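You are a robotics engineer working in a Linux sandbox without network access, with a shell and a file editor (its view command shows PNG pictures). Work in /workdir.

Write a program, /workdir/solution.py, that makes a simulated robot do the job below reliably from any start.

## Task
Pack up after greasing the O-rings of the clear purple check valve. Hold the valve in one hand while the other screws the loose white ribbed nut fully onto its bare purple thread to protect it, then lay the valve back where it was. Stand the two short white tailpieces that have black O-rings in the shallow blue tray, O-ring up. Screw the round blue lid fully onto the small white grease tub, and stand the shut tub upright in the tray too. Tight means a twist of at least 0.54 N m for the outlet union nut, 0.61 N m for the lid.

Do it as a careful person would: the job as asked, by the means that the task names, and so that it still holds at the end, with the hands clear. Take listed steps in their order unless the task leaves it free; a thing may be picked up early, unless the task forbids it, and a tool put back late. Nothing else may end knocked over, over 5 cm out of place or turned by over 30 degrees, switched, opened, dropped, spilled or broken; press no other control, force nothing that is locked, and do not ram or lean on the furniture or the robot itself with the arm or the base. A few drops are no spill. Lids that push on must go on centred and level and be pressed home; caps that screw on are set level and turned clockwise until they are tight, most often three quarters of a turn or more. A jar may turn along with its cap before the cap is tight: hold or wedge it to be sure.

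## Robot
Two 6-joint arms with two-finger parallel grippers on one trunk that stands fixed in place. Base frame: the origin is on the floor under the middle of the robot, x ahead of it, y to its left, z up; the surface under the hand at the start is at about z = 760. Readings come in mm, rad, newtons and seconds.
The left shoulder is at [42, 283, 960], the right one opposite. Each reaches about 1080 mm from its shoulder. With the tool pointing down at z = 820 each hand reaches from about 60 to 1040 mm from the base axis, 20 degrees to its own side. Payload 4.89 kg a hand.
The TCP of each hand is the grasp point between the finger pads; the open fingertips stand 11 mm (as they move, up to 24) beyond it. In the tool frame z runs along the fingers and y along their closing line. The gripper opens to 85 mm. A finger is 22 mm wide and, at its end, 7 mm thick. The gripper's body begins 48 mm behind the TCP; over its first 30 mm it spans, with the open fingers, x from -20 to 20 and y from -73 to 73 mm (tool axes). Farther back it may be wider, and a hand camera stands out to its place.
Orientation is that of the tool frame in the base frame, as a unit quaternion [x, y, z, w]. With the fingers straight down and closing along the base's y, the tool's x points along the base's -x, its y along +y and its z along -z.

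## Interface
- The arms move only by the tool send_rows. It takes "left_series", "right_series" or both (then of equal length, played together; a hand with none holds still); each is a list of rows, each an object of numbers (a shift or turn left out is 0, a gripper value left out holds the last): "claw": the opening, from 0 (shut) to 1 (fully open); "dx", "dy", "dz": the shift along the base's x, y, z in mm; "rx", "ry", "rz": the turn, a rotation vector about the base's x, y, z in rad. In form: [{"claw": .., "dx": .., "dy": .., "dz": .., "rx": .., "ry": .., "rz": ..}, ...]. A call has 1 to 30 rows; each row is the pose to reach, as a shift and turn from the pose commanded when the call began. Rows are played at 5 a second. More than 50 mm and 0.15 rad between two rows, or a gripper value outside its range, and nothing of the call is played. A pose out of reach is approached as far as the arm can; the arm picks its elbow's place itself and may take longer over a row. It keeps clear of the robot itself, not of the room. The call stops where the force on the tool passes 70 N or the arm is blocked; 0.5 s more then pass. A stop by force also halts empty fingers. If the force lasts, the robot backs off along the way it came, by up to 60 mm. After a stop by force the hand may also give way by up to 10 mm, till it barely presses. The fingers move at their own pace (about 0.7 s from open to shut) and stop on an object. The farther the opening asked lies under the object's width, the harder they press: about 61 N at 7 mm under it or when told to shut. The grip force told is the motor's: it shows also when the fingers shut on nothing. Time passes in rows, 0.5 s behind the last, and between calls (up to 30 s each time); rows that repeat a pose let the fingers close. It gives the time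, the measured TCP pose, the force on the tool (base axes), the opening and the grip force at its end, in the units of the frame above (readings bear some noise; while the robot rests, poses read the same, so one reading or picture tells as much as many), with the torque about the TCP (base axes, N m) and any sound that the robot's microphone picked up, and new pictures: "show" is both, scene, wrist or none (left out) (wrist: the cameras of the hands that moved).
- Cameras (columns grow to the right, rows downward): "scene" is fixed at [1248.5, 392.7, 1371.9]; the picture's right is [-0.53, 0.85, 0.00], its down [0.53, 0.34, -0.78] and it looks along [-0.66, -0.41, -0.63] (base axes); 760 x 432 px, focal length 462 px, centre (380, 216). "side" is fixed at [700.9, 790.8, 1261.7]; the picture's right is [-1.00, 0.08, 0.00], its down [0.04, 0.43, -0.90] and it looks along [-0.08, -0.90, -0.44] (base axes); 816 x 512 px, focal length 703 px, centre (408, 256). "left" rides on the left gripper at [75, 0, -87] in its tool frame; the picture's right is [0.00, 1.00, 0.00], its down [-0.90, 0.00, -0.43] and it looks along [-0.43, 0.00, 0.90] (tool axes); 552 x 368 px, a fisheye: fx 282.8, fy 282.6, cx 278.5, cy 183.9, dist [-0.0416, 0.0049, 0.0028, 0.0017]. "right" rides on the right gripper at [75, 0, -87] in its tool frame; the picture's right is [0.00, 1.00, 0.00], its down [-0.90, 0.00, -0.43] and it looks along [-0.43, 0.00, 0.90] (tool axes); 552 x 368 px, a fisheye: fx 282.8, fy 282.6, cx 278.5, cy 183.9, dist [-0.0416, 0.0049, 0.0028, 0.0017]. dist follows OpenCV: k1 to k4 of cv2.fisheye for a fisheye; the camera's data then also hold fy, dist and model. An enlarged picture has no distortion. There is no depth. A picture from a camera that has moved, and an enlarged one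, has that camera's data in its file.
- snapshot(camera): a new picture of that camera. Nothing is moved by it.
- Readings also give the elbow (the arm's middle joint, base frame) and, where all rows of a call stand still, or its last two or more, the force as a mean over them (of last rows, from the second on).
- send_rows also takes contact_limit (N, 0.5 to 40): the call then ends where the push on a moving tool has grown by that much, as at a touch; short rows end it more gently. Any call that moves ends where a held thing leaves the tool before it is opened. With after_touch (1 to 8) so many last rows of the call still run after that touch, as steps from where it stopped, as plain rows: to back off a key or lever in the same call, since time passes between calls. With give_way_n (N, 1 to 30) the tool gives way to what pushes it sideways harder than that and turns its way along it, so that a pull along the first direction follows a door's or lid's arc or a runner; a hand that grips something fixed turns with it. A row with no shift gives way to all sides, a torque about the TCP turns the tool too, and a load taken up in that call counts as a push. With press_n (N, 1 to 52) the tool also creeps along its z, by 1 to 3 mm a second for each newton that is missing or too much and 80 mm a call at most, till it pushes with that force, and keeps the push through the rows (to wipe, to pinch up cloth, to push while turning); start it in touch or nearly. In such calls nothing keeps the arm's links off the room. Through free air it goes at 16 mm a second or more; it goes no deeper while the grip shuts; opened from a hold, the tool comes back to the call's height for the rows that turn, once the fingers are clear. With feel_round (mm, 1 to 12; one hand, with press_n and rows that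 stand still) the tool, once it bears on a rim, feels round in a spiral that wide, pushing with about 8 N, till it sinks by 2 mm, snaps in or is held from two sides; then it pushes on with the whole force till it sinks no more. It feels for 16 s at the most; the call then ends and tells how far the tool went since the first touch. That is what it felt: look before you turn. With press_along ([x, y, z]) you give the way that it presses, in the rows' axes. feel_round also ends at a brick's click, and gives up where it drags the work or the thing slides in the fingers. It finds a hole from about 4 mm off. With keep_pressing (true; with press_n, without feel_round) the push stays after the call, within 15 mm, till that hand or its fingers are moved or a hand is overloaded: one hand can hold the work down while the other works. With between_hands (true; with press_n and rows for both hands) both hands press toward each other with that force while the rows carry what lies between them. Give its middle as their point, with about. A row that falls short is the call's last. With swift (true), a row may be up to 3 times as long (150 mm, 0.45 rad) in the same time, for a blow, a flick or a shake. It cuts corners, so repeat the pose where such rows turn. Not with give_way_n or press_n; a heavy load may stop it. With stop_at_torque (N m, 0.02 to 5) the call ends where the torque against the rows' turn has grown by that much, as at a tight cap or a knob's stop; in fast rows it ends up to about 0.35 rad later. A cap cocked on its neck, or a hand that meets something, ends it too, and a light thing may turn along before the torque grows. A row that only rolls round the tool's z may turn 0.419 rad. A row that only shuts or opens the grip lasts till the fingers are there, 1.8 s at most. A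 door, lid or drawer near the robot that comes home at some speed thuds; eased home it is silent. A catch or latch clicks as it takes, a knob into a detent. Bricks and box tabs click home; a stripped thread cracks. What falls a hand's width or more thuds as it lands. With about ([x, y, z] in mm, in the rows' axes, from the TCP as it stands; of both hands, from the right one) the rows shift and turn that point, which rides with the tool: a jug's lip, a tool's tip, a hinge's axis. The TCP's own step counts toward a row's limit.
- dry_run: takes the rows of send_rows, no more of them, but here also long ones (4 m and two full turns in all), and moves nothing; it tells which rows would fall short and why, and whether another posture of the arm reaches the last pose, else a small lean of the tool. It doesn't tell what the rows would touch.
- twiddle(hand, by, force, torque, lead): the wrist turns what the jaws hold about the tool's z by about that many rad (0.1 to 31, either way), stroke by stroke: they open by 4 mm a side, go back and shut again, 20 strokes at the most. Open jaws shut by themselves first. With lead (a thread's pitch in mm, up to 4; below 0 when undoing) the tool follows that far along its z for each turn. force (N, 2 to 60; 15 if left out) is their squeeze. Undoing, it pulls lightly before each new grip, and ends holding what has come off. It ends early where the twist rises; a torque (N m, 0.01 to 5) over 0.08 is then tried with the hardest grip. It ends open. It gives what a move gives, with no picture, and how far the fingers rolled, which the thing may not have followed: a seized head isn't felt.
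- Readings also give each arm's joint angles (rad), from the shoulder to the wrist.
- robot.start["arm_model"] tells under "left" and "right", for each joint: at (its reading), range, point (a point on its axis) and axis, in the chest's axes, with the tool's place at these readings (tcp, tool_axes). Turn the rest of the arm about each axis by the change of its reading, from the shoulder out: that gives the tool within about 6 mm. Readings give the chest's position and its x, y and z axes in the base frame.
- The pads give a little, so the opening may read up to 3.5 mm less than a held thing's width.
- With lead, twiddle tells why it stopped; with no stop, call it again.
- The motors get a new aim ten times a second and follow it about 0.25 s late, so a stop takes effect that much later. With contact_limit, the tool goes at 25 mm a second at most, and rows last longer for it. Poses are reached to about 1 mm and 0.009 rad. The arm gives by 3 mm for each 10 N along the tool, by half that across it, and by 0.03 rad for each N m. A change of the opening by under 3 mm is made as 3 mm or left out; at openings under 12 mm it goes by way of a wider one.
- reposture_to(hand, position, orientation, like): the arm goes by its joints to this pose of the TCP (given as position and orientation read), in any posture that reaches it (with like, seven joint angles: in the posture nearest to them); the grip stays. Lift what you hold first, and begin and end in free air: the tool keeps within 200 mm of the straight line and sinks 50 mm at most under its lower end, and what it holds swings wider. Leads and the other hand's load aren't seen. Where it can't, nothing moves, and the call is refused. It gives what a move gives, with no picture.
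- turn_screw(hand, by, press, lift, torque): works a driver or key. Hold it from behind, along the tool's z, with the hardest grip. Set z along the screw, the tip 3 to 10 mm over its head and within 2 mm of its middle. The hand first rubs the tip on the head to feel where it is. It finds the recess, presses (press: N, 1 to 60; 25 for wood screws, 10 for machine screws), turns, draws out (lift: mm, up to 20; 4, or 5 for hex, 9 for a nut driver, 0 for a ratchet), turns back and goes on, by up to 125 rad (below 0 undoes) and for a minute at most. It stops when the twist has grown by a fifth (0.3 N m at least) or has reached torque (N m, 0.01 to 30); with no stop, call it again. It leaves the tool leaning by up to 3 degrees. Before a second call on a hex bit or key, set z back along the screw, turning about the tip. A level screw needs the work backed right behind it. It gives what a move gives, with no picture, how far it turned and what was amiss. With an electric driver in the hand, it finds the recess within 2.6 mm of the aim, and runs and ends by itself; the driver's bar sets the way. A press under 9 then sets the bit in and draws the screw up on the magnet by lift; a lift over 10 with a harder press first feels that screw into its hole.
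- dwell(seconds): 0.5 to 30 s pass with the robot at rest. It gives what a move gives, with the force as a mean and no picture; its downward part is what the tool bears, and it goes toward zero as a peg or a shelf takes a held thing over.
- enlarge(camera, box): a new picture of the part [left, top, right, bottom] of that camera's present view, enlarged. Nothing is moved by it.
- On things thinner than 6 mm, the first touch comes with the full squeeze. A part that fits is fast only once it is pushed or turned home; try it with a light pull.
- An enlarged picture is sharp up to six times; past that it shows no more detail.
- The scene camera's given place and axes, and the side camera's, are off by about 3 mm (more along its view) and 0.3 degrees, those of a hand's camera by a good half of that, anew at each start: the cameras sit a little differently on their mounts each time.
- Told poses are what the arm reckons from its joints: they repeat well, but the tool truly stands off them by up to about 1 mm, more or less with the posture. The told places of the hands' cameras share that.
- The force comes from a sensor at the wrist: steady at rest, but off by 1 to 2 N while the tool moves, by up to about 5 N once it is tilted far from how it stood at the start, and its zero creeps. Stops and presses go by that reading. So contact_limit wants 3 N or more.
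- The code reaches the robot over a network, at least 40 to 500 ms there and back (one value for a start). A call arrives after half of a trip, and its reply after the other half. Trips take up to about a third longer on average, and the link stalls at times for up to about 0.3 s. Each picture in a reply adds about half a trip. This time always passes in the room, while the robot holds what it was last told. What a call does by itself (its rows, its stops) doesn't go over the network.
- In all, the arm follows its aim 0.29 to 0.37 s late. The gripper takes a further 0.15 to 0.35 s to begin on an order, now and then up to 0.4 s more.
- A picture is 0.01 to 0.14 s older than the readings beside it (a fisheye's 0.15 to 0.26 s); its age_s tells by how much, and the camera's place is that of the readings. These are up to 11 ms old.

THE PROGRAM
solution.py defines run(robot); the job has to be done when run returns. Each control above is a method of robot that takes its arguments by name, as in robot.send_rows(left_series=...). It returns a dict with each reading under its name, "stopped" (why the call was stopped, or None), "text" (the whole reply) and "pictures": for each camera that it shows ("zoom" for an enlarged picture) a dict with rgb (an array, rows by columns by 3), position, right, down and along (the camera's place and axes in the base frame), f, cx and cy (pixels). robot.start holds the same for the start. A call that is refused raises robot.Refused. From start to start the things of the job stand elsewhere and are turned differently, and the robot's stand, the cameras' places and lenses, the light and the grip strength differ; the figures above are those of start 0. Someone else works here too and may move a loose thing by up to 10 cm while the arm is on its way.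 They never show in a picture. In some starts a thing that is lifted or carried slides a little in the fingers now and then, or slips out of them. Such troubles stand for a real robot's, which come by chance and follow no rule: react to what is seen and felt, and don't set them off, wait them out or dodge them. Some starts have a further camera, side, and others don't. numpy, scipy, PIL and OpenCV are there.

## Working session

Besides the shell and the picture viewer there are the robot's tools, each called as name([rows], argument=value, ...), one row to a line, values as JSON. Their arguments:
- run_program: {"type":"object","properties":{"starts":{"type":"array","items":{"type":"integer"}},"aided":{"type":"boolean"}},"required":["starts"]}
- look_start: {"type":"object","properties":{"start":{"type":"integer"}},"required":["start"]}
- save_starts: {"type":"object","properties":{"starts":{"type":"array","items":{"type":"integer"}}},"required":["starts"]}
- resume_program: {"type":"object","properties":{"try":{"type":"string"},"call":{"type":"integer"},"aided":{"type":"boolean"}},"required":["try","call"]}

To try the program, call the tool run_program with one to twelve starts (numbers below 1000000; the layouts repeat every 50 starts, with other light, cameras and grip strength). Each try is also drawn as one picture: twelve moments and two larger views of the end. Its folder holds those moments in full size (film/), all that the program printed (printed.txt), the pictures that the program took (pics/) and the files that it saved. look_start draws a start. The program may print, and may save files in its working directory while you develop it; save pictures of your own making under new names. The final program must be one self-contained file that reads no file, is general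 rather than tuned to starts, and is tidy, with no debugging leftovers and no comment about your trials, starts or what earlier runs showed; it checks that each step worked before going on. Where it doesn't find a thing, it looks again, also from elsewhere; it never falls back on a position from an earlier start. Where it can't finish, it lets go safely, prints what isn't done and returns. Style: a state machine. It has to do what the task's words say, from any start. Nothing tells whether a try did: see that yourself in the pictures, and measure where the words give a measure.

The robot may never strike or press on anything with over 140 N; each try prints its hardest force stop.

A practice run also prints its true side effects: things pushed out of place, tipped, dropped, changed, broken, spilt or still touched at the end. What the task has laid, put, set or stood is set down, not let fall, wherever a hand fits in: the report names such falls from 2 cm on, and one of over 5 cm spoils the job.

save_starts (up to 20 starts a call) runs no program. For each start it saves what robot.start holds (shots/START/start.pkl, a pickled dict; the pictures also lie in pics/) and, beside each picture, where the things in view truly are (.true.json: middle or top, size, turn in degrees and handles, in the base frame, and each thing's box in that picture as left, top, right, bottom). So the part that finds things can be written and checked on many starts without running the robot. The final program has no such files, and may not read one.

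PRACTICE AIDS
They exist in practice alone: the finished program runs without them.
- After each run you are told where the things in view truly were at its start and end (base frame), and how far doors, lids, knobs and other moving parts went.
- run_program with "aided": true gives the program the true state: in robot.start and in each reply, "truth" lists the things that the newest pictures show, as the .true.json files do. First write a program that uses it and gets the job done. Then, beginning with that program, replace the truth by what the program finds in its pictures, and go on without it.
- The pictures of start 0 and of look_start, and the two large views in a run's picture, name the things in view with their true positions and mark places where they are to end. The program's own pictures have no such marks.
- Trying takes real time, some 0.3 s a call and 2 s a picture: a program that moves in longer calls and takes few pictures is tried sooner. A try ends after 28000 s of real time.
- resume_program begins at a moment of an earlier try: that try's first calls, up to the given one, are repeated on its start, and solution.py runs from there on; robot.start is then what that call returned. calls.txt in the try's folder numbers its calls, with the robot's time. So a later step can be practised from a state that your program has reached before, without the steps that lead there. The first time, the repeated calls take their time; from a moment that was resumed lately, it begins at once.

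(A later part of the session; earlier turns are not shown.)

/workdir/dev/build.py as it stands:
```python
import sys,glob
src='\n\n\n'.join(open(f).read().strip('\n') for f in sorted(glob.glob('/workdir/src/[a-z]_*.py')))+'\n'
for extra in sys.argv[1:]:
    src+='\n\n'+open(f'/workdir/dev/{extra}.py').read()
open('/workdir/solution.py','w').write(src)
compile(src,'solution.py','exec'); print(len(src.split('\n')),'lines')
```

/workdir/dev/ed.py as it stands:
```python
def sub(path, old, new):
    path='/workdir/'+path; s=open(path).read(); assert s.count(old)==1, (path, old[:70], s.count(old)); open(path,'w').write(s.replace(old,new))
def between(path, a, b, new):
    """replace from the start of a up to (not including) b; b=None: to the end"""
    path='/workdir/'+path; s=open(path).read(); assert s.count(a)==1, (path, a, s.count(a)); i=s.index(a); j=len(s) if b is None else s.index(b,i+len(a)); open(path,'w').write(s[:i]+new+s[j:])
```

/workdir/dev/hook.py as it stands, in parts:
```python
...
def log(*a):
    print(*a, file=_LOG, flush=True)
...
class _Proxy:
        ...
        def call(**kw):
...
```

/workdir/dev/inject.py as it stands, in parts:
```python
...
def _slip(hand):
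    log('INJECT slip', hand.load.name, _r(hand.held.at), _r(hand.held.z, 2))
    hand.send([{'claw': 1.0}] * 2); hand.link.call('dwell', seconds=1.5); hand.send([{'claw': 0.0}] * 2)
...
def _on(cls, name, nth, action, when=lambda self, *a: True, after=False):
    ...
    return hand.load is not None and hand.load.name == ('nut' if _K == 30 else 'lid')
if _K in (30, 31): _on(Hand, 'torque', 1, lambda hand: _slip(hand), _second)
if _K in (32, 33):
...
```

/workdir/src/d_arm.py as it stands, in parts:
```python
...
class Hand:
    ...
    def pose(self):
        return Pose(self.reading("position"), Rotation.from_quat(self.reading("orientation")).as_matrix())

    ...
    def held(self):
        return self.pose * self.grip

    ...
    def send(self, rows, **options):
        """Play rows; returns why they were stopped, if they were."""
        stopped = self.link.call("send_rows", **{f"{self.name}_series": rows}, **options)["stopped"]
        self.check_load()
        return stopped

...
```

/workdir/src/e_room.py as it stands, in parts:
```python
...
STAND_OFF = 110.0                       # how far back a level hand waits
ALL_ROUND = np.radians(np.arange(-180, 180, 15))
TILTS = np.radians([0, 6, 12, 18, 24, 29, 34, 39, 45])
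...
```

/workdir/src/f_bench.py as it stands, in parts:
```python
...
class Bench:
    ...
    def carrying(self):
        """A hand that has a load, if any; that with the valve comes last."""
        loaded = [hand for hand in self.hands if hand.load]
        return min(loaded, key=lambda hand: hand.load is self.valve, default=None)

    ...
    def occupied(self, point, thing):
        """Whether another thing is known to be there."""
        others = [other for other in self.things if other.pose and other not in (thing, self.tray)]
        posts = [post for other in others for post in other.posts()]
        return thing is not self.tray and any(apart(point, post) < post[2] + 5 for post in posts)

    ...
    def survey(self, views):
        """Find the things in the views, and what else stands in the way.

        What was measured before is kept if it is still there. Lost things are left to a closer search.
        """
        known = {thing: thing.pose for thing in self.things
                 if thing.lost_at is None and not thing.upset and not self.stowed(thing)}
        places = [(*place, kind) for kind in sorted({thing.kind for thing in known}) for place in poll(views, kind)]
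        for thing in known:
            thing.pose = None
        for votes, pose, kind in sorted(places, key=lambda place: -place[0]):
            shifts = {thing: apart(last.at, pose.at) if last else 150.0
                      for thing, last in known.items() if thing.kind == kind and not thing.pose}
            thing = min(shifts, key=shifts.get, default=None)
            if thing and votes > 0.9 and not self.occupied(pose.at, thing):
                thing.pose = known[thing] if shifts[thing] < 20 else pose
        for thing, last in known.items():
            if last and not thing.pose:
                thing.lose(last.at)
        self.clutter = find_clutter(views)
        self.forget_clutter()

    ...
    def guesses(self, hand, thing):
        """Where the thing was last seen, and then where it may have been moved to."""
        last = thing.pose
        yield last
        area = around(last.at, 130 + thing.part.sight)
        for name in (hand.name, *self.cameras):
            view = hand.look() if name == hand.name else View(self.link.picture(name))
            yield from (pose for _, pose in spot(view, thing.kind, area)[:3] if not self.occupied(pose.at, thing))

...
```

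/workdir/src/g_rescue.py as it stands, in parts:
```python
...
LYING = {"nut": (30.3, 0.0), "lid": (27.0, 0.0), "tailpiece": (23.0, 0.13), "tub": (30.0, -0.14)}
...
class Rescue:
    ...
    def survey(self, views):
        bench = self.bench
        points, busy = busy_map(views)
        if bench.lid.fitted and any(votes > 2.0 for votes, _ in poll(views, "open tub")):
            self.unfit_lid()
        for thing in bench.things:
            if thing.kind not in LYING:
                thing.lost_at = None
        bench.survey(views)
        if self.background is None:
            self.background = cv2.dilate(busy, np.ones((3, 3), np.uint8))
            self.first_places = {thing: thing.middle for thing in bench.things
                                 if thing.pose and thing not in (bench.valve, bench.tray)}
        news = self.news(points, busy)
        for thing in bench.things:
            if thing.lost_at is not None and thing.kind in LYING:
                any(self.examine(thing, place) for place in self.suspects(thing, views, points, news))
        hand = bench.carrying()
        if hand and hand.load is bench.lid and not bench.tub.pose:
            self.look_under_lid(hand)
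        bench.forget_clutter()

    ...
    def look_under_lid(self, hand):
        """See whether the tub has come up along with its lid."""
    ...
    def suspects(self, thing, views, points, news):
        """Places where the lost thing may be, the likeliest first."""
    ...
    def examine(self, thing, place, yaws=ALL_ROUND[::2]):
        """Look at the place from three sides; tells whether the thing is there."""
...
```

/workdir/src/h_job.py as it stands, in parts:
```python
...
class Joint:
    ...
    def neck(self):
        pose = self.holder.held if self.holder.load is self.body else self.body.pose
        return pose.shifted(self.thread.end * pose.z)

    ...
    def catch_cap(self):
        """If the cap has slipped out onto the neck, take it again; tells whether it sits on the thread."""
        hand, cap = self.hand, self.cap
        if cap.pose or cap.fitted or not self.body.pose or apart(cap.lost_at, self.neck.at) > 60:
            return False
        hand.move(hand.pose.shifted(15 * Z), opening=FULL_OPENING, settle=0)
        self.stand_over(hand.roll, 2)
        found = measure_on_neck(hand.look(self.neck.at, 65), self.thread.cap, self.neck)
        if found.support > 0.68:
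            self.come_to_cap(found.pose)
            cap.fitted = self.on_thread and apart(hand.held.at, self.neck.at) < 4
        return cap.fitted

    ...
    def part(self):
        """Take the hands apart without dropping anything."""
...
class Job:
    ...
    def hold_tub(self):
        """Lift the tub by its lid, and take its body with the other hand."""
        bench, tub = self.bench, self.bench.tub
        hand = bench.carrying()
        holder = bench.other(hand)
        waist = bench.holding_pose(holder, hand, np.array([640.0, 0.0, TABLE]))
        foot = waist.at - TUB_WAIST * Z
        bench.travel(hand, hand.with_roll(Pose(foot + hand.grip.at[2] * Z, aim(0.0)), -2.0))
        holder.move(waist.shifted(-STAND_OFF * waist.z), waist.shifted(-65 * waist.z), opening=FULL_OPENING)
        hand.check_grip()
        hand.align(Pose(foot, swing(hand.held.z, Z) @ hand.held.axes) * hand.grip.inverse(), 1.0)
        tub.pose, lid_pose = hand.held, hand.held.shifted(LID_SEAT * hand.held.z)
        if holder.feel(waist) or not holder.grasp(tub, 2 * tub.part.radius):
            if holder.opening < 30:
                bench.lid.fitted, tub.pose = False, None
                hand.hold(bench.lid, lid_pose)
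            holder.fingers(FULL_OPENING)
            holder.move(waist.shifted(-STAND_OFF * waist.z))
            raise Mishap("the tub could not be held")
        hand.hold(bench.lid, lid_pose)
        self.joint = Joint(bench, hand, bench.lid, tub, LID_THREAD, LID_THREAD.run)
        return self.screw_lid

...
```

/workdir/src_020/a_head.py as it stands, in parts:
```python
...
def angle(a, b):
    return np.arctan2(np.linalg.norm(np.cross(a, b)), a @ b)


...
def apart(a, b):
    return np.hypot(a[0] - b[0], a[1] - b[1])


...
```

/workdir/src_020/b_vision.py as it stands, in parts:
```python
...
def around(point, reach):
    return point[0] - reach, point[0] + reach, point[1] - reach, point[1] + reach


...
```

```bash
cd /workdir && grep -nE "SURVEY tub|HELD lid top|^== survey|stow|slip|left the tool|ANY" runs/028_start1572/log.txt | cut -c1-210 | sed -n '1,60p'; sed -n 438,449p runs/028_start1572/log.txt | cut -c1-220
```

```text
1:== survey  #0
27:     SURVEY tub open tub [448.0, -112.0, 760.0] [0.0, 0.0, 1.0] TRUE [450.0, -120.0, 781.0] yaw -58.0 tilt 0
248:== stow  #110
285:== stow  #129
386:   ANY lid place [400.9, 0.3, 760.0] -> mid [401.0, 0.3, 767.1] z [0.0, 0.0, 1.0] support 0.96 hits 201 cpu 13.7 TRUE [401.0, 0.0, 767.0] yaw 42.0 tilt 0
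423:INJECT slip lid [450.9, -121.2, 811.0] [-0.0, 0.0, 1.0]
431: ! set_cap: the lid slipped out of the right hand
432: ! take_lid: the lid slipped out of the right hand
441:   HELD lid top guess [448.9, -114.5, 794.2] -> [448.71, -114.3, 794.3] z [0.023, -0.012, 1.0] support 0.98 TRUE [448.0, -114.0, 802.0] yaw -169.0 tilt 0
474:== survey  #214
504:     SURVEY tub open tub [922.0, 386.0, 760.0] [0.0, 0.0, 1.0] TRUE [470.0, -330.0, 997.0] yaw 167.0 tilt 0
529:== survey  #233
559:     SURVEY tub open tub [918.0, 430.0, 760.0] [0.0, 0.0, 1.0] TRUE [471.0, -330.0, 997.0] yaw 167.0 tilt 0
584:== survey  #252
614:     SURVEY tub open tub [918.0, 430.0, 760.0] [0.0, 0.0, 1.0] TRUE [471.0, -330.0, 997.0] yaw 166.0 tilt 0
639:== survey  #271
669:     SURVEY tub open tub [960.0, 470.0, 760.0] [0.0, 0.0, 1.0] TRUE [470.0, -330.0, 997.0] yaw 166.0 tilt 1
694:== survey  #290
722:   HELD lid top guess [469.0, -330.3, 1010.6] -> [470.43, -330.49, 1010.04] z [-0.05, 0.01, 0.999] support 0.96 TRUE [470.0, -330.0, 1018.0] yaw 54.0 tilt 0
843:   HELD lid top guess [630.1, 20.3, 1005.7] -> [629.46, 19.32, 1005.95] z [0.021, 0.0, 1.0] support 0.88 TRUE [629.0, 19.0, 1016.0] yaw -66.0 tilt 3
870:== stow  #362
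886:   #371 t=814.5 L n=19  p=[621.3, 66.8, 849.4] F=[-1.5, 0.2, -0.6] T=[-0.07, -0.15, 0.07] o=0.0 g=32.9 j6=1.499 ['stopped in row 1 (left hand): the held thing left the tool; the commanded pose is now the me
889: ! stow: the tub slipped out of the left hand
892:== survey  #372
919:   ANY tub place [620.0, 62.0, 760.0] -> mid [620.6, 60.4, 783.2] z [0.0, 0.0, 1.0] support 0.98 hits 203 cpu 20.1 TRUE [621.0, 60.0, 781.0] yaw -54.0 tilt 0
924:     SURVEY tub tub [620.6, 60.4, 760.0] [0.0, 0.0, 1.0] TRUE [621.0, 60.0, 781.0] yaw -54.0 tilt 0
927:== stow  #391
 - come_to_cap [''] #203
   #204 t=471.8 R n=11  p=[448.7, -114.4, 839.8] F=[-0.2, 0.4, 0.2] T=[-0.03, -0.02, 0.02] o=74.0 g=0.1 j6=-2.002 
   #205 enlarge {'camera': 'right', 'box': [173, 103, 386, 316]}
   HELD lid top guess [448.9, -114.5, 794.2] -> [448.71, -114.3, 794.3] z [0.023, -0.012, 1.0] support 0.98 TRUE [448.0, -114.0, 802.0] yaw -169.0 tilt 0
   #206 t=473.9 R n=3  p=[449.3, -114.4, 816.7] F=[-0.3, 0.2, 0.7] T=[-0.02, -0.05, 0.0] o=74.0 g=0.2 j6=-1.998 
   #207 t=476.2 R n=2  p=[449.2, -114.4, 817.0] F=[-0.5, 0.3, 1.0] T=[-0.03, -0.08, 0.02] o=53.7 g=44.3 j6=-1.998 
     depth 8.70 roll -2.00 turned 0.00 grip [-0.52, -0.0, 22.69] z [0.004, 0.0, -1.0] camerr [1.86, -0.96, -1.55] -> None
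 - part  #207
   #208 t=477.5 R n=2  p=[449.2, -114.5, 856.1] F=[-0.4, 0.1, -0.5] T=[-0.01, -0.06, 0.0] o=54.0 g=16.1 j6=-1.998 
      ~ grease tub [448.0, -114.0, 813.0] yaw -57.0 tilt 0 in right [-1.3, 0.4, 43.1]
      ~ lid [448.0, -114.0, 834.0] yaw -169.0 tilt 0 in right [-1.3, 0.4, 22.1]
     depth -30.41 roll -2.00 turned 0.00 grip [-0.52, -0.0, 22.69] z [0.004, 0.0, -1.0] camerr [1.86, -0.96, -1.55] -> None
```

```bash
cd /workdir && python - <<'E'
import sys; sys.path.insert(0,'dev')
from ed import *
sub('src/h_job.py',"cap.fitted = self.on_thread and apart(hand.held.at, self.neck.at) < 4","cap.fitted = self.on_thread and angle(hand.held.z, self.neck.z) < 0.1")
sub('src/f_bench.py',"""            shifts = {thing: apart(last.at, pose.at) if last else 150.0
                      for thing, last in known.items() if thing.kind == kind and not thing.pose}
            thing = min(shifts, key=shifts.get, default=None)
            if thing and votes > 0.9 and not self.occupied(pose.at, thing):
""","""            shifts = {thing: apart(last.at, pose.at) if last else STRAY
                      for thing, last in known.items() if thing.kind == kind and not thing.pose}
            thing = min(shifts, key=shifts.get, default=None)
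            if thing and shifts[thing] <= STRAY and votes > 0.9 and not self.occupied(pose.at, thing):
""")
sub('src/f_bench.py',"area = around(last.at, 130 + thing.part.sight)","area = around(last.at, STRAY + thing.part.sight)")
sub('src/e_room.py',"ALL_ROUND = np","STRAY = 130.0                           # how far a thing may have been moved by someone else\nALL_ROUND = np")
sub('src/g_rescue.py',"""        news = self.news(points, busy)
        for thing in bench.things:
            if thing.lost_at is not None and thing.kind in LYING:
                any(self.examine(thing, place) for place in self.suspects(thing, views, points, news))
        hand = bench.carrying()
        if hand and hand.load is bench.lid and not bench.tub.pose:
            self.look_under_lid(hand)
""","""        hand = bench.carrying()
        if hand and hand.load is bench.lid and not bench.tub.pose:
            self.look_under_lid(hand)
        news = self.news(points, busy)
        for thing in bench.things:
            if thing.lost_at is not None and thing.kind in LYING:
                any(self.examine(thing, place) for place in self.suspects(thing, views, points, news))
""")
E
python dev/moved.py 2>&1 | tail -15; cat dev/moved.py | head -30
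```

```text
Traceback (most recent call last):
  File "/workdir/dev/moved.py", line 2, in <module>
    for run in sorted(glob.glob(f'/workdir/runs/{sys.argv[1]}')):
                                                 ~~~~~~~~^^^
IndexError: list index out of range
import sys,glob,re,numpy as np
for run in sorted(glob.glob(f'/workdir/runs/{sys.argv[1]}')):
    last={};held={};n=0;out=[];st=''
    try: L=open(run+'/log.txt')
    except: continue
    for l in L:
        if l.startswith('== '): st=l.split()[1]
        m=re.match(r'\s+#(\d+)',l)
        if m: n=int(m[1])
        m=re.match(r'\s+~ (.*?) (\[.*?\]) yaw (\S+) tilt (\S+)(.*)',l)
        if m:
            p=np.array(eval(m[2])); k=m[1]; inh=' in ' in m[5]
            if k in last and not inh and not held[k] and np.linalg.norm(p-last[k])>12 and p[2]<800 and last[k][2]<800: out.append(f'{k}#{n}({st}) {np.linalg.norm(p-last[k]):.0f}mm')
            last[k]=p; held[k]=inh
    if out: print(run.split('/')[-1],out)
```

```bash
cd /workdir && python dev/moved.py '0[12][0-9]*' 2>&1 | cut -c1-220 | tail -40; python dev/build.py hook inject
```

```text
014_start530 ['clear check valve#26(take_valve) 53mm']
019_start3025 ['grease tub#171(survey) 18mm', 'lid#171(survey) 19mm']
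020_start935 ['clear check valve#100(screw_nut) 42mm', 'outlet union nut#100(screw_nut) 42mm']
2218 lines
```

```bash
cd /workdir && python - <<'E'
import sys; sys.path.insert(0,'dev')
from ed import *
sub('dev/inject.py',"if _K in (30, 31): _on(Hand, 'torque', 1, lambda hand: _slip(hand), _second)","""def _slip_up(hand):
    log('INJECT slip, then up'); hand.send([{'claw': 1.0}] * 2); hand.link.call('dwell', seconds=1.5)
    hand.send([{'dz': 20.0}, {'dz': 40.0}]); hand.send([{'claw': 0.0}] * 2)
if _K in (30, 31): _on(Hand, 'torque', 1, _slip_up if _K == 30 else _slip, _second)""")
E
python dev/build.py hook inject
```

```text
2221 lines
```

run_program(starts=[1505,1556,1572,1720,625,3001,3002,3004,3006,3008], aided=true)

```text
start 1505: the program ran to its end; ended at 751 s after 308 calls; force stops 0; side effects: none; picture: runs/029_start1505/film.png
truly, at the start (base frame, mm): clear check valve middle [691.0, -54.0, 791.0], turned 111.0 degrees; outlet tailpiece middle [820.0, -184.0, 776.0], turned 45.0 degrees; parts tray top [965.0, 58.0, 764.0], turned 161.0 degrees; inlet tailpiece middle [707.0, 99.0, 776.0], turned 45.0 degrees; grease tub middle [339.0, 3.0, 781.0], turned -48.0 degrees; inlet union nut middle [634.0, -76.0, 791.0], turned -69.0 degrees; outlet o-ring middle [820.0, -184.0, 791.0], turned 45.0 degrees; lid middle [587.0, 120.0, 767.0], turned 45.0 degrees; desk sign back leaf middle [756.0, 212.0, 807.0], turned to 0.0 degrees (shut -20.0, open 0.0); red desk sign middle [766.0, 194.0, 807.0], turned 29.0 degrees; inlet o-ring middle [707.0, 99.0, 791.0], turned 45.0 degrees; outlet union nut middle [863.0, -85.0, 774.0], turned 45.0 degrees
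truly, at the end (base frame, mm): clear check valve middle [693.0, -56.0, 791.0], turned 111.0 degrees; outlet tailpiece middle [923.0, 103.0, 780.0], turned -175.0 degrees; parts tray top [965.0, 58.0, 764.0], turned 161.0 degrees; inlet tailpiece middle [931.0, 43.0, 780.0], turned -75.0 degrees; grease tub middle [1000.0, 60.0, 785.0], turned -94.0 degrees; desk sign back leaf middle [756.0, 212.0, 807.0], turned to 0.0 degrees (shut -20.0, open 0.0); inlet union nut middle [636.0, -78.0, 791.0], turned -69.0 degrees; red desk sign middle [766.0, 194.0, 807.0], turned 29.0 degrees
truly, parts that move: desk sign back leaf turns from -20 (shut) to 0 (open) degrees: 0 at the start, 0 to 0 on the way, 0 at the end; gauge needle turns from 0 (shut) to 240 (open) degrees: -0 at the start, -0 to -0 on the way, -0 at the end; valve flap turns from 0 (shut) to 50 (open) degrees: -0 at the start, -0 to -0 on the way, -0 at the end
take_nut: the nut slipped out of the right hand
the nut is tight at 0.85 N m
the lid is tight at 0.90 N m
done: the valve is capped and back; the tailpieces and the shut tub stand in the tray
END t 750.8 calls 308 cpu 77.1

start 1556: the program ran to its end; ended at 865 s after 382 calls; force stops 0; side effects: none; picture: runs/029_start1556/film.png
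truly, at the start (base frame, mm): clear check valve middle [762.0, -54.0, 791.0], turned 111.0 degrees; outlet tailpiece middle [891.0, -184.0, 776.0], turned 45.0 degrees; parts tray top [1032.0, 46.0, 764.0], turned -17.0 degrees; inlet tailpiece middle [778.0, 99.0, 776.0], turned 45.0 degrees; grease tub middle [483.0, -19.0, 781.0], turned 116.0 degrees; lid middle [658.0, 120.0, 767.0], turned 45.0 degrees; desk sign back leaf middle [827.0, 212.0, 807.0], turned to 0.0 degrees (shut -20.0, open 0.0); inlet o-ring middle [778.0, 99.0, 791.0], turned 45.0 degrees; red desk sign middle [837.0, 194.0, 807.0], turned 29.0 degrees; inlet union nut middle [704.0, -76.0, 791.0], turned -69.0 degrees; outlet o-ring middle [891.0, -184.0, 791.0], turned 45.0 degrees
truly, at the end (base frame, mm): clear check valve middle [762.0, -57.0, 791.0], turned 111.0 degrees; outlet tailpiece middle [987.0, 95.0, 780.0], turned 116.0 degrees; parts tray top [1032.0, 46.0, 764.0], turned -17.0 degrees; inlet tailpiece middle [976.0, 34.0, 780.0], turned -55.0 degrees; grease tub middle [483.0, -19.0, 781.0], turned 116.0 degrees; inlet union nut middle [705.0, -79.0, 791.0], turned -69.0 degrees; desk sign back leaf middle [827.0, 212.0, 807.0], turned to 0.0 degrees (shut -20.0, open 0.0)
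truly, parts that move: desk sign back leaf turns from -20 (shut) to 0 (open) degrees: 0 at the start, 0 to 0 on the way, 0 at the end; valve flap turns from 0 (shut) to 50 (open) degrees: -0 at the start, -0 to -0 on the way, -0 at the end
the nut is tight at 0.85 N m
take_lid: the lid slipped out of the left hand
stand_up: send_rows was refused: row 1 steps farther than a row can; nothing moved
put_down: the right hand did not get to [ 651. -267.  806.]: stopped in row 30 (right hand): the arm was blocked (hand on something outside); the commanded pose is now the measured one
put_down: the right hand did not get to [ 651. -268.  806.]: stopped in row 30 (right hand): the arm was blocked (hand on something outside); the commanded pose is now the measured one
put_down: the right hand did not get to [ 651. -268.  806.]: stopped in row 30 (right hand): the arm was blocked (hand on something outside); the commanded pose is now the measured one
put_down: the right hand did not get to [ 651. -267.  806.]: stopped in row 30 (right hand): the arm was blocked (hand on something outside); the commanded pose is now the measured one
put_down: the right hand did not get to [ 651. -276.  806.]: stopped in row 30 (right hand): the arm was blocked (hand on something outside); the commanded pose is now the measured one
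put_down: the right hand did not get to [ 651. -277.  806.]: stopped in row 30 (right hand): the arm was blocked (hand on something outside); the commanded pose is now the measured one
put_down: the right hand did not get to [ 651. -276.  806.]: stopped in row 30 (right hand): the arm was blocked (hand on something outside); the commanded pose is now the measured one
put_down: the right hand did not get to [ 651. -267.  806.]: stopped in row 30 (right hand): the arm was blocked (hand on something outside); the commanded pose is now the measured one
put_down: the right hand did not get to [ 651. -276.  806.]: stopped in row 30 (right hand): the arm was blocked (hand on something outside); the commanded pose is now the measured one
put_down: the right hand did not get to [ 651. -267.  806.]: stopped in row 30 (right hand): the arm was blocked (hand on something outside); the commanded pose is now the measured one
put_down: the right hand did not get to [ 651. -267.  806.]: stopped in row 30 (right hand): the arm was blocked (hand on something outside); the commanded pose is now the measured one
not done: screw the lid tight; stand the tub in the tray
END t 865.0 calls 381 cpu 97.2

start 1572: the program ran to its end; ended at 518 s after 241 calls; force stops 0; side effects: none; picture: runs/029_start1572/film.png
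truly, at the start (base frame, mm): clear check valve middle [691.0, -54.0, 791.0], turned 111.0 degrees; outlet tailpiece middle [820.0, -184.0, 776.0], turned 45.0 degrees; parts tray top [937.0, 94.0, 764.0], turned 46.0 degrees; inlet tailpiece middle [707.0, 99.0, 776.0], turned 45.0 degrees; grease tub middle [450.0, -120.0, 781.0], turned -58.0 degrees; desk sign back leaf middle [756.0, 212.0, 807.0], turned to 0.0 degrees (shut -20.0, open 0.0); red desk sign middle [766.0, 194.0, 807.0], turned 29.0 degrees; lid middle [587.0, 120.0, 767.0], turned 45.0 degrees; inlet o-ring middle [707.0, 99.0, 791.0], turned 45.0 degrees; inlet union nut middle [634.0, -76.0, 791.0], turned -69.0 degrees; long pipe stub middle [892.0, 396.0, 777.0], turned -134.0 degrees; blue parts tray middle [937.0, 94.0, 770.0], turned 46.0 degrees; wooden dowel middle [955.0, 283.0, 764.0], turned 51.0 degrees; outlet o-ring middle [820.0, -184.0, 791.0], turned 45.0 degrees
truly, at the end (base frame, mm): clear check valve middle [695.0, -57.0, 791.0], turned 111.0 degrees; outlet tailpiece middle [885.0, 76.0, 780.0], turned 48.0 degrees; parts tray top [937.0, 94.0, 764.0], turned 46.0 degrees; inlet tailpiece middle [944.0, 65.0, 780.0], turned -48.0 degrees; grease tub middle [954.0, 133.0, 785.0], turned -123.0 degrees; desk sign back leaf middle [756.0, 212.0, 807.0], turned to 0.0 degrees (shut -20.0, open 0.0); inlet union nut middle [638.0, -80.0, 791.0], turned -69.0 degrees; red desk sign middle [766.0, 194.0, 807.0], turned 29.0 degrees
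truly, parts that move: desk sign back leaf turns from -20 (shut) to 0 (open) degrees: 0 at the start, 0 to 0 on the way, 0 at the end; gauge needle turns from 0 (shut) to 240 (open) degrees: -0 at the start, -0 to -0 on the way, -0 at the end; valve flap turns from 0 (shut) to 50 (open) degrees: -0 at the start, -0 to -0 on the way, -0 at the end
the nut is tight at 0.94 N m
take_lid: the lid slipped out of the left hand
the lid is tight at 0.95 N m
done: the valve is capped and back; the tailpieces and the shut tub stand in the tray
END t 518.2 calls 241 cpu 34.1

start 1720: the program ran to its end; ended at 730 s after 357 calls; force stops 0; side effects: none; picture: runs/029_start1720/film.png
truly, at the start (base frame, mm): clear check valve middle [726.0, -89.0, 791.0], turned 111.0 degrees; outlet tailpiece middle [856.0, -219.0, 776.0], turned 45.0 degrees; parts tray top [984.0, 14.0, 764.0], turned 53.0 degrees; inlet tailpiece middle [742.0, 63.0, 776.0], turned 45.0 degrees; grease tub middle [650.0, 5.0, 781.0], turned 52.0 degrees; lid middle [622.0, 85.0, 767.0], turned 45.0 degrees; inlet o-ring middle [742.0, 63.0, 791.0], turned 45.0 degrees; desk sign back leaf middle [792.0, 177.0, 807.0], turned to 0.0 degrees (shut -20.0, open 0.0); red desk sign middle [802.0, 159.0, 807.0], turned 29.0 degrees; inlet union nut middle [669.0, -111.0, 791.0], turned -69.0 degrees
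truly, at the end (base frame, mm): clear check valve middle [724.0, -87.0, 791.0], turned 111.0 degrees; outlet tailpiece middle [992.0, -17.0, 780.0], turned -55.0 degrees; parts tray top [984.0, 14.0, 764.0], turned 53.0 degrees; inlet tailpiece middle [930.0, -14.0, 780.0], turned 5.0 degrees; grease tub middle [995.0, 52.0, 785.0], turned 35.0 degrees; inlet union nut middle [667.0, -109.0, 791.0], turned -69.0 degrees; desk sign back leaf middle [792.0, 177.0, 807.0], turned to 0.0 degrees (shut -20.0, open 0.0); red desk sign middle [802.0, 159.0, 807.0], turned 29.0 degrees
truly, parts that move: desk sign back leaf turns from -20 (shut) to 0 (open) degrees: 0 at the start, 0 to 0 on the way, 0 at the end; valve flap turns from 0 (shut) to 50 (open) degrees: -0 at the start, -0 to -0 on the way, -0 at the end; gauge needle turns from 0 (shut) to 240 (open) degrees: -0 at the start, -0 to -0 on the way, -0 at the end
take_nut: the right hand cannot reach the nut
the nut is tight at 0.85 N m
take_lid: the tub is not where it was
the lid is tight at 0.94 N m
stow: the tub slipped out of the left hand
done: the valve is capped and back; the tailpieces and the shut tub stand in the tray
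END t 730.4 calls 357 cpu 92.2

start 625: the program ran to its end; ended at 491 s after 256 calls; force stops 0; side effects: none; picture: runs/029_start625/film.png
truly, at the start (base frame, mm): clear check valve middle [655.0, -89.0, 791.0], turned 111.0 degrees; outlet tailpiece middle [785.0, -219.0, 776.0], turned 45.0 degrees; parts tray top [887.0, -12.0, 764.0], turned 128.0 degrees; inlet tailpiece middle [672.0, 63.0, 776.0], turned 45.0 degrees; grease tub middle [402.0, -6.0, 781.0], turned 103.0 degrees; outlet o-ring middle [785.0, -219.0, 791.0], turned 45.0 degrees; inlet union nut middle [598.0, -111.0, 791.0], turned -69.0 degrees; outlet union nut middle [827.0, -120.0, 774.0], turned 45.0 degrees; lid middle [552.0, 85.0, 767.0], turned 45.0 degrees; desk sign back leaf middle [721.0, 177.0, 807.0], turned to 0.0 degrees (shut -20.0, open 0.0); red desk sign middle [731.0, 159.0, 807.0], turned 29.0 degrees; inlet o-ring middle [672.0, 63.0, 791.0], turned 45.0 degrees; blue parts tray middle [887.0, -12.0, 770.0], turned 128.0 degrees
truly, at the end (base frame, mm): clear check valve middle [658.0, -92.0, 791.0], turned 111.0 degrees; outlet tailpiece middle [831.0, 14.0, 780.0], turned 56.0 degrees; parts tray top [887.0, -11.0, 764.0], turned 128.0 degrees; inlet tailpiece middle [897.0, -68.0, 780.0], turned 45.0 degrees; grease tub middle [900.0, -2.0, 785.0], turned 161.0 degrees; inlet union nut middle [601.0, -114.0, 791.0], turned -69.0 degrees; desk sign back leaf middle [721.0, 177.0, 807.0], turned to 0.0 degrees (shut -20.0, open 0.0); red desk sign middle [731.0, 159.0, 807.0], turned 29.0 degrees; outlet union nut middle [715.0, -70.0, 792.0], turned 111.0 degrees; gauge needle middle [856.0, 487.0, 876.0], turned to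 -0.0 degrees (shut 0.0, open 240.0)
truly, parts that move: desk sign back leaf turns from -20 (shut) to 0 (open) degrees: 0 at the start, 0 to 0 on the way, 0 at the end; gauge needle turns from 0 (shut) to 240 (open) degrees: -0 at the start, -0 to -0 on the way, -0 at the end; valve flap turns from 0 (shut) to 50 (open) degrees: -0 at the start, -0 to -0 on the way, -0 at the end
the nut is tight at 0.92 N m
the lid is tight at 0.91 N m
done: the valve is capped and back; the tailpieces and the shut tub stand in the tray
END t 491.3 calls 256 cpu 43.6

start 3001: the program ran to its end; ended at 453 s after 228 calls; force stops 0; side effects: none; picture: runs/029_start3001/film.png
truly, at the start (base frame, mm): clear check valve middle [691.0, -54.0, 791.0], turned 111.0 degrees; outlet tailpiece middle [820.0, -184.0, 776.0], turned 45.0 degrees; parts tray top [955.0, 68.0, 764.0], turned 100.0 degrees; inlet tailpiece middle [707.0, 99.0, 776.0], turned 45.0 degrees; grease tub middle [429.0, 9.0, 781.0], turned -29.0 degrees; inlet union nut middle [634.0, -76.0, 791.0], turned -69.0 degrees; desk sign back leaf middle [756.0, 212.0, 807.0], turned to 0.0 degrees (shut -20.0, open 0.0); red desk sign middle [766.0, 194.0, 807.0], turned 29.0 degrees; inlet o-ring middle [707.0, 99.0, 791.0], turned 45.0 degrees; lid middle [587.0, 120.0, 767.0], turned 45.0 degrees; outlet o-ring middle [820.0, -184.0, 791.0], turned 45.0 degrees; outlet union nut middle [863.0, -85.0, 774.0], turned 45.0 degrees; long pipe stub middle [892.0, 396.0, 777.0], turned -134.0 degrees; wooden dowel middle [955.0, 283.0, 764.0], turned 51.0 degrees
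truly, at the end (base frame, mm): clear check valve middle [691.0, -49.0, 791.0], turned 112.0 degrees; outlet tailpiece middle [973.0, 103.0, 780.0], turned 65.0 degrees; parts tray top [953.0, 73.0, 764.0], turned 100.0 degrees; inlet tailpiece middle [916.0, 119.0, 780.0], turned 12.0 degrees; grease tub middle [947.0, 33.0, 785.0], turned -151.0 degrees; desk sign back leaf middle [756.0, 212.0, 807.0], turned to 0.0 degrees (shut -20.0, open 0.0); inlet union nut middle [634.0, -71.0, 792.0], turned -68.0 degrees; red desk sign middle [766.0, 194.0, 807.0], turned 29.0 degrees
truly, parts that move: desk sign back leaf turns from -20 (shut) to 0 (open) degrees: 0 at the start, 0 to 0 on the way, 0 at the end; gauge needle turns from 0 (shut) to 240 (open) degrees: -0 at the start, -0 to -0 on the way, -0 at the end; valve flap turns from 0 (shut) to 50 (open) degrees: -0 at the start, -0 to -0 on the way, -0 at the end
the nut is tight at 0.88 N m
the lid is tight at 0.93 N m
done: the valve is capped and back; the tailpieces and the shut tub stand in the tray
END t 452.7 calls 228 cpu 34.8

start 3002: the program ran to its end; ended at 482 s after 231 calls; force stops 0; side effects: none; picture: runs/029_start3002/film.png
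truly, at the start (base frame, mm): clear check valve middle [655.0, -89.0, 791.0], turned 111.0 degrees; outlet tailpiece middle [785.0, -219.0, 776.0], turned 45.0 degrees; parts tray top [881.0, 34.0, 764.0], turned -43.0 degrees; inlet tailpiece middle [672.0, 63.0, 776.0], turned 45.0 degrees; grease tub middle [408.0, 12.0, 781.0], turned -31.0 degrees; lid middle [552.0, 85.0, 767.0], turned 45.0 degrees; desk sign back leaf middle [721.0, 177.0, 807.0], turned to 0.0 degrees (shut -20.0, open 0.0); inlet o-ring middle [672.0, 63.0, 791.0], turned 45.0 degrees; red desk sign middle [731.0, 159.0, 807.0], turned 29.0 degrees; inlet union nut middle [598.0, -111.0, 791.0], turned -69.0 degrees; outlet o-ring middle [785.0, -219.0, 791.0], turned 45.0 degrees; outlet union nut middle [827.0, -120.0, 774.0], turned 45.0 degrees
truly, at the end (base frame, mm): clear check valve middle [659.0, -93.0, 791.0], turned 111.0 degrees; outlet tailpiece middle [824.0, 49.0, 780.0], turned 15.0 degrees; parts tray top [881.0, 34.0, 764.0], turned -43.0 degrees; inlet tailpiece middle [879.0, 70.0, 780.0], turned -165.0 degrees; grease tub middle [897.0, 1.0, 785.0], turned -143.0 degrees; inlet union nut middle [602.0, -115.0, 791.0], turned -69.0 degrees; desk sign back leaf middle [721.0, 177.0, 807.0], turned to 0.0 degrees (shut -20.0, open 0.0); red desk sign middle [731.0, 159.0, 807.0], turned 29.0 degrees; outlet union nut middle [716.0, -71.0, 792.0], turned 111.0 degrees; gauge needle middle [856.0, 487.0, 876.0], turned to -0.0 degrees (shut 0.0, open 240.0)
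truly, parts that move: desk sign back leaf turns from -20 (shut) to 0 (open) degrees: 0 at the start, 0 to 0 on the way, 0 at the end; tester bleed button slides from 0 (shut) to 4 (open) mm: -0 at the start, -0 to -0 on the way, -0 at the end; gauge needle turns from 0 (shut) to 240 (open) degrees: -0 at the start, -0 to -0 on the way, -0 at the end; valve flap turns from 0 (shut) to 50 (open) degrees: -0 at the start, -0 to -0 on the way, -0 at the end
the nut is tight at 0.83 N m
the lid is tight at 0.96 N m
done: the valve is capped and back; the tailpieces and the shut tub stand in the tray
END t 481.9 calls 231 cpu 36.8

start 3004: the program ran to its end; ended at 513 s after 246 calls; force stops 0; side effects: none; picture: runs/029_start3004/film.png
truly, at the start (base frame, mm): clear check valve middle [726.0, -19.0, 791.0], turned 111.0 degrees; outlet tailpiece middle [856.0, -149.0, 776.0], turned 45.0 degrees; parts tray top [973.0, 89.0, 764.0], turned -168.0 degrees; inlet tailpiece middle [742.0, 134.0, 776.0], turned 45.0 degrees; grease tub middle [542.0, -11.0, 781.0], turned -113.0 degrees; inlet union nut middle [669.0, -40.0, 791.0], turned -69.0 degrees; desk sign back leaf middle [792.0, 247.0, 807.0], turned to 0.0 degrees (shut -20.0, open 0.0); red desk sign middle [802.0, 230.0, 807.0], turned 29.0 degrees; lid middle [622.0, 155.0, 767.0], turned 45.0 degrees; inlet o-ring middle [742.0, 134.0, 791.0], turned 45.0 degrees; outlet o-ring middle [856.0, -149.0, 791.0], turned 45.0 degrees; outlet union nut middle [898.0, -50.0, 774.0], turned 45.0 degrees
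truly, at the end (base frame, mm): clear check valve middle [727.0, -18.0, 791.0], turned 111.0 degrees; outlet tailpiece middle [918.0, 105.0, 780.0], turned 76.0 degrees; parts tray top [973.0, 89.0, 764.0], turned -168.0 degrees; inlet tailpiece middle [959.0, 59.0, 780.0], turned -74.0 degrees; grease tub middle [1006.0, 111.0, 785.0], turned -164.0 degrees; desk sign back leaf middle [792.0, 247.0, 807.0], turned to 0.0 degrees (shut -20.0, open 0.0); red desk sign middle [802.0, 230.0, 807.0], turned 29.0 degrees; inlet union nut middle [669.0, -40.0, 791.0], turned -69.0 degrees
truly, parts that move: desk sign back leaf turns from -20 (shut) to 0 (open) degrees: 0 at the start, 0 to 0 on the way, 0 at the end; valve flap turns from 0 (shut) to 50 (open) degrees: -0 at the start, -0 to -0 on the way, -0 at the end
the nut is tight at 0.82 N m
the lid is tight at 0.92 N m
done: the valve is capped and back; the tailpieces and the shut tub stand in the tray
END t 512.7 calls 246 cpu 42.0

start 3006: the program ran to its end; ended at 506 s after 246 calls; force stops 0; side effects: none; picture: runs/029_start3006/film.png
truly, at the start (base frame, mm): clear check valve middle [762.0, -54.0, 791.0], turned 111.0 degrees; outlet tailpiece middle [891.0, -184.0, 776.0], turned 45.0 degrees; parts tray top [1032.0, 46.0, 764.0], turned -17.0 degrees; inlet tailpiece middle [778.0, 99.0, 776.0], turned 45.0 degrees; grease tub middle [483.0, -19.0, 781.0], turned 116.0 degrees; inlet union nut middle [704.0, -76.0, 791.0], turned -69.0 degrees; lid middle [658.0, 120.0, 767.0], turned 45.0 degrees; inlet o-ring middle [778.0, 99.0, 791.0], turned 45.0 degrees; desk sign back leaf middle [827.0, 212.0, 807.0], turned to 0.0 degrees (shut -20.0, open 0.0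); red desk sign middle [837.0, 194.0, 807.0], turned 29.0 degrees; outlet o-ring middle [891.0, -184.0, 791.0], turned 45.0 degrees
truly, at the end (base frame, mm): clear check valve middle [764.0, -52.0, 791.0], turned 111.0 degrees; outlet tailpiece middle [987.0, 95.0, 780.0], turned 75.0 degrees; parts tray top [1032.0, 47.0, 764.0], turned -17.0 degrees; inlet tailpiece middle [975.0, 34.0, 780.0], turned 25.0 degrees; grease tub middle [1039.0, 57.0, 785.0], turned 11.0 degrees; inlet union nut middle [707.0, -75.0, 791.0], turned -69.0 degrees; desk sign back leaf middle [827.0, 212.0, 807.0], turned to 0.0 degrees (shut -20.0, open 0.0)
truly, parts that move: desk sign back leaf turns from -20 (shut) to 0 (open) degrees: 0 at the start, 0 to 0 on the way, 0 at the end; valve flap turns from 0 (shut) to 50 (open) degrees: -0 at the start, -0 to -0 on the way, -0 at the end
the nut is tight at 0.84 N m
the lid is tight at 0.91 N m
done: the valve is capped and back; the tailpieces and the shut tub stand in the tray
END t 506.1 calls 246 cpu 38.8

start 3008: the program ran to its end; ended at 545 s after 240 calls; force stops 0; side effects: none; picture: runs/029_start3008/film.png
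truly, at the start (base frame, mm): clear check valve middle [655.0, -89.0, 791.0], turned 111.0 degrees; outlet tailpiece middle [785.0, -219.0, 776.0], turned 45.0 degrees; parts tray top [895.0, 37.0, 764.0], turned 92.0 degrees; inlet tailpiece middle [672.0, 63.0, 776.0], turned 45.0 degrees; grease tub middle [341.0, 27.0, 781.0], turned -118.0 degrees; desk sign back leaf middle [721.0, 177.0, 807.0], turned to 0.0 degrees (shut -20.0, open 0.0); red desk sign middle [731.0, 159.0, 807.0], turned 29.0 degrees; inlet o-ring middle [672.0, 63.0, 791.0], turned 45.0 degrees; lid middle [552.0, 85.0, 767.0], turned 45.0 degrees; inlet union nut middle [598.0, -111.0, 791.0], turned -69.0 degrees; outlet o-ring middle [785.0, -219.0, 791.0], turned 45.0 degrees; long pipe stub middle [856.0, 361.0, 777.0], turned -134.0 degrees; blue parts tray middle [895.0, 37.0, 770.0], turned 92.0 degrees; wooden dowel middle [919.0, 247.0, 764.0], turned 51.0 degrees; outlet union nut middle [827.0, -120.0, 774.0], turned 45.0 degrees
truly, at the end (base frame, mm): clear check valve middle [657.0, -91.0, 791.0], turned 111.0 degrees; outlet tailpiece middle [869.0, -16.0, 780.0], turned -55.0 degrees; parts tray top [895.0, 37.0, 764.0], turned 92.0 degrees; inlet tailpiece middle [918.0, 17.0, 780.0], turned -2.0 degrees; grease tub middle [879.0, 74.0, 785.0], turned 102.0 degrees; inlet union nut middle [600.0, -113.0, 791.0], turned -69.0 degrees; desk sign back leaf middle [721.0, 177.0, 807.0], turned to 0.0 degrees (shut -20.0, open 0.0); red desk sign middle [731.0, 159.0, 807.0], turned 29.0 degrees; outlet union nut middle [714.0, -70.0, 792.0], turned 111.0 degrees; gauge needle middle [856.0, 487.0, 876.0], turned to -0.0 degrees (shut 0.0, open 240.0)
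truly, parts that move: desk sign back leaf turns from -20 (shut) to 0 (open) degrees: 0 at the start, 0 to 0 on the way, 0 at the end; tester bleed button slides from 0 (shut) to 4 (open) mm: -0 at the start, -0 to -0 on the way, -0 at the end; gauge needle turns from 0 (shut) to 240 (open) degrees: -0 at the start, -0 to -0 on the way, -0 at the end; valve flap turns from 0 (shut) to 50 (open) degrees: -0 at the start, -0 to -0 on the way, -0 at the end
the nut is tight at 0.83 N m
the lid is tight at 0.93 N m
done: the valve is capped and back; the tailpieces and the shut tub stand in the tray
END t 545.0 calls 240 cpu 32.0
```

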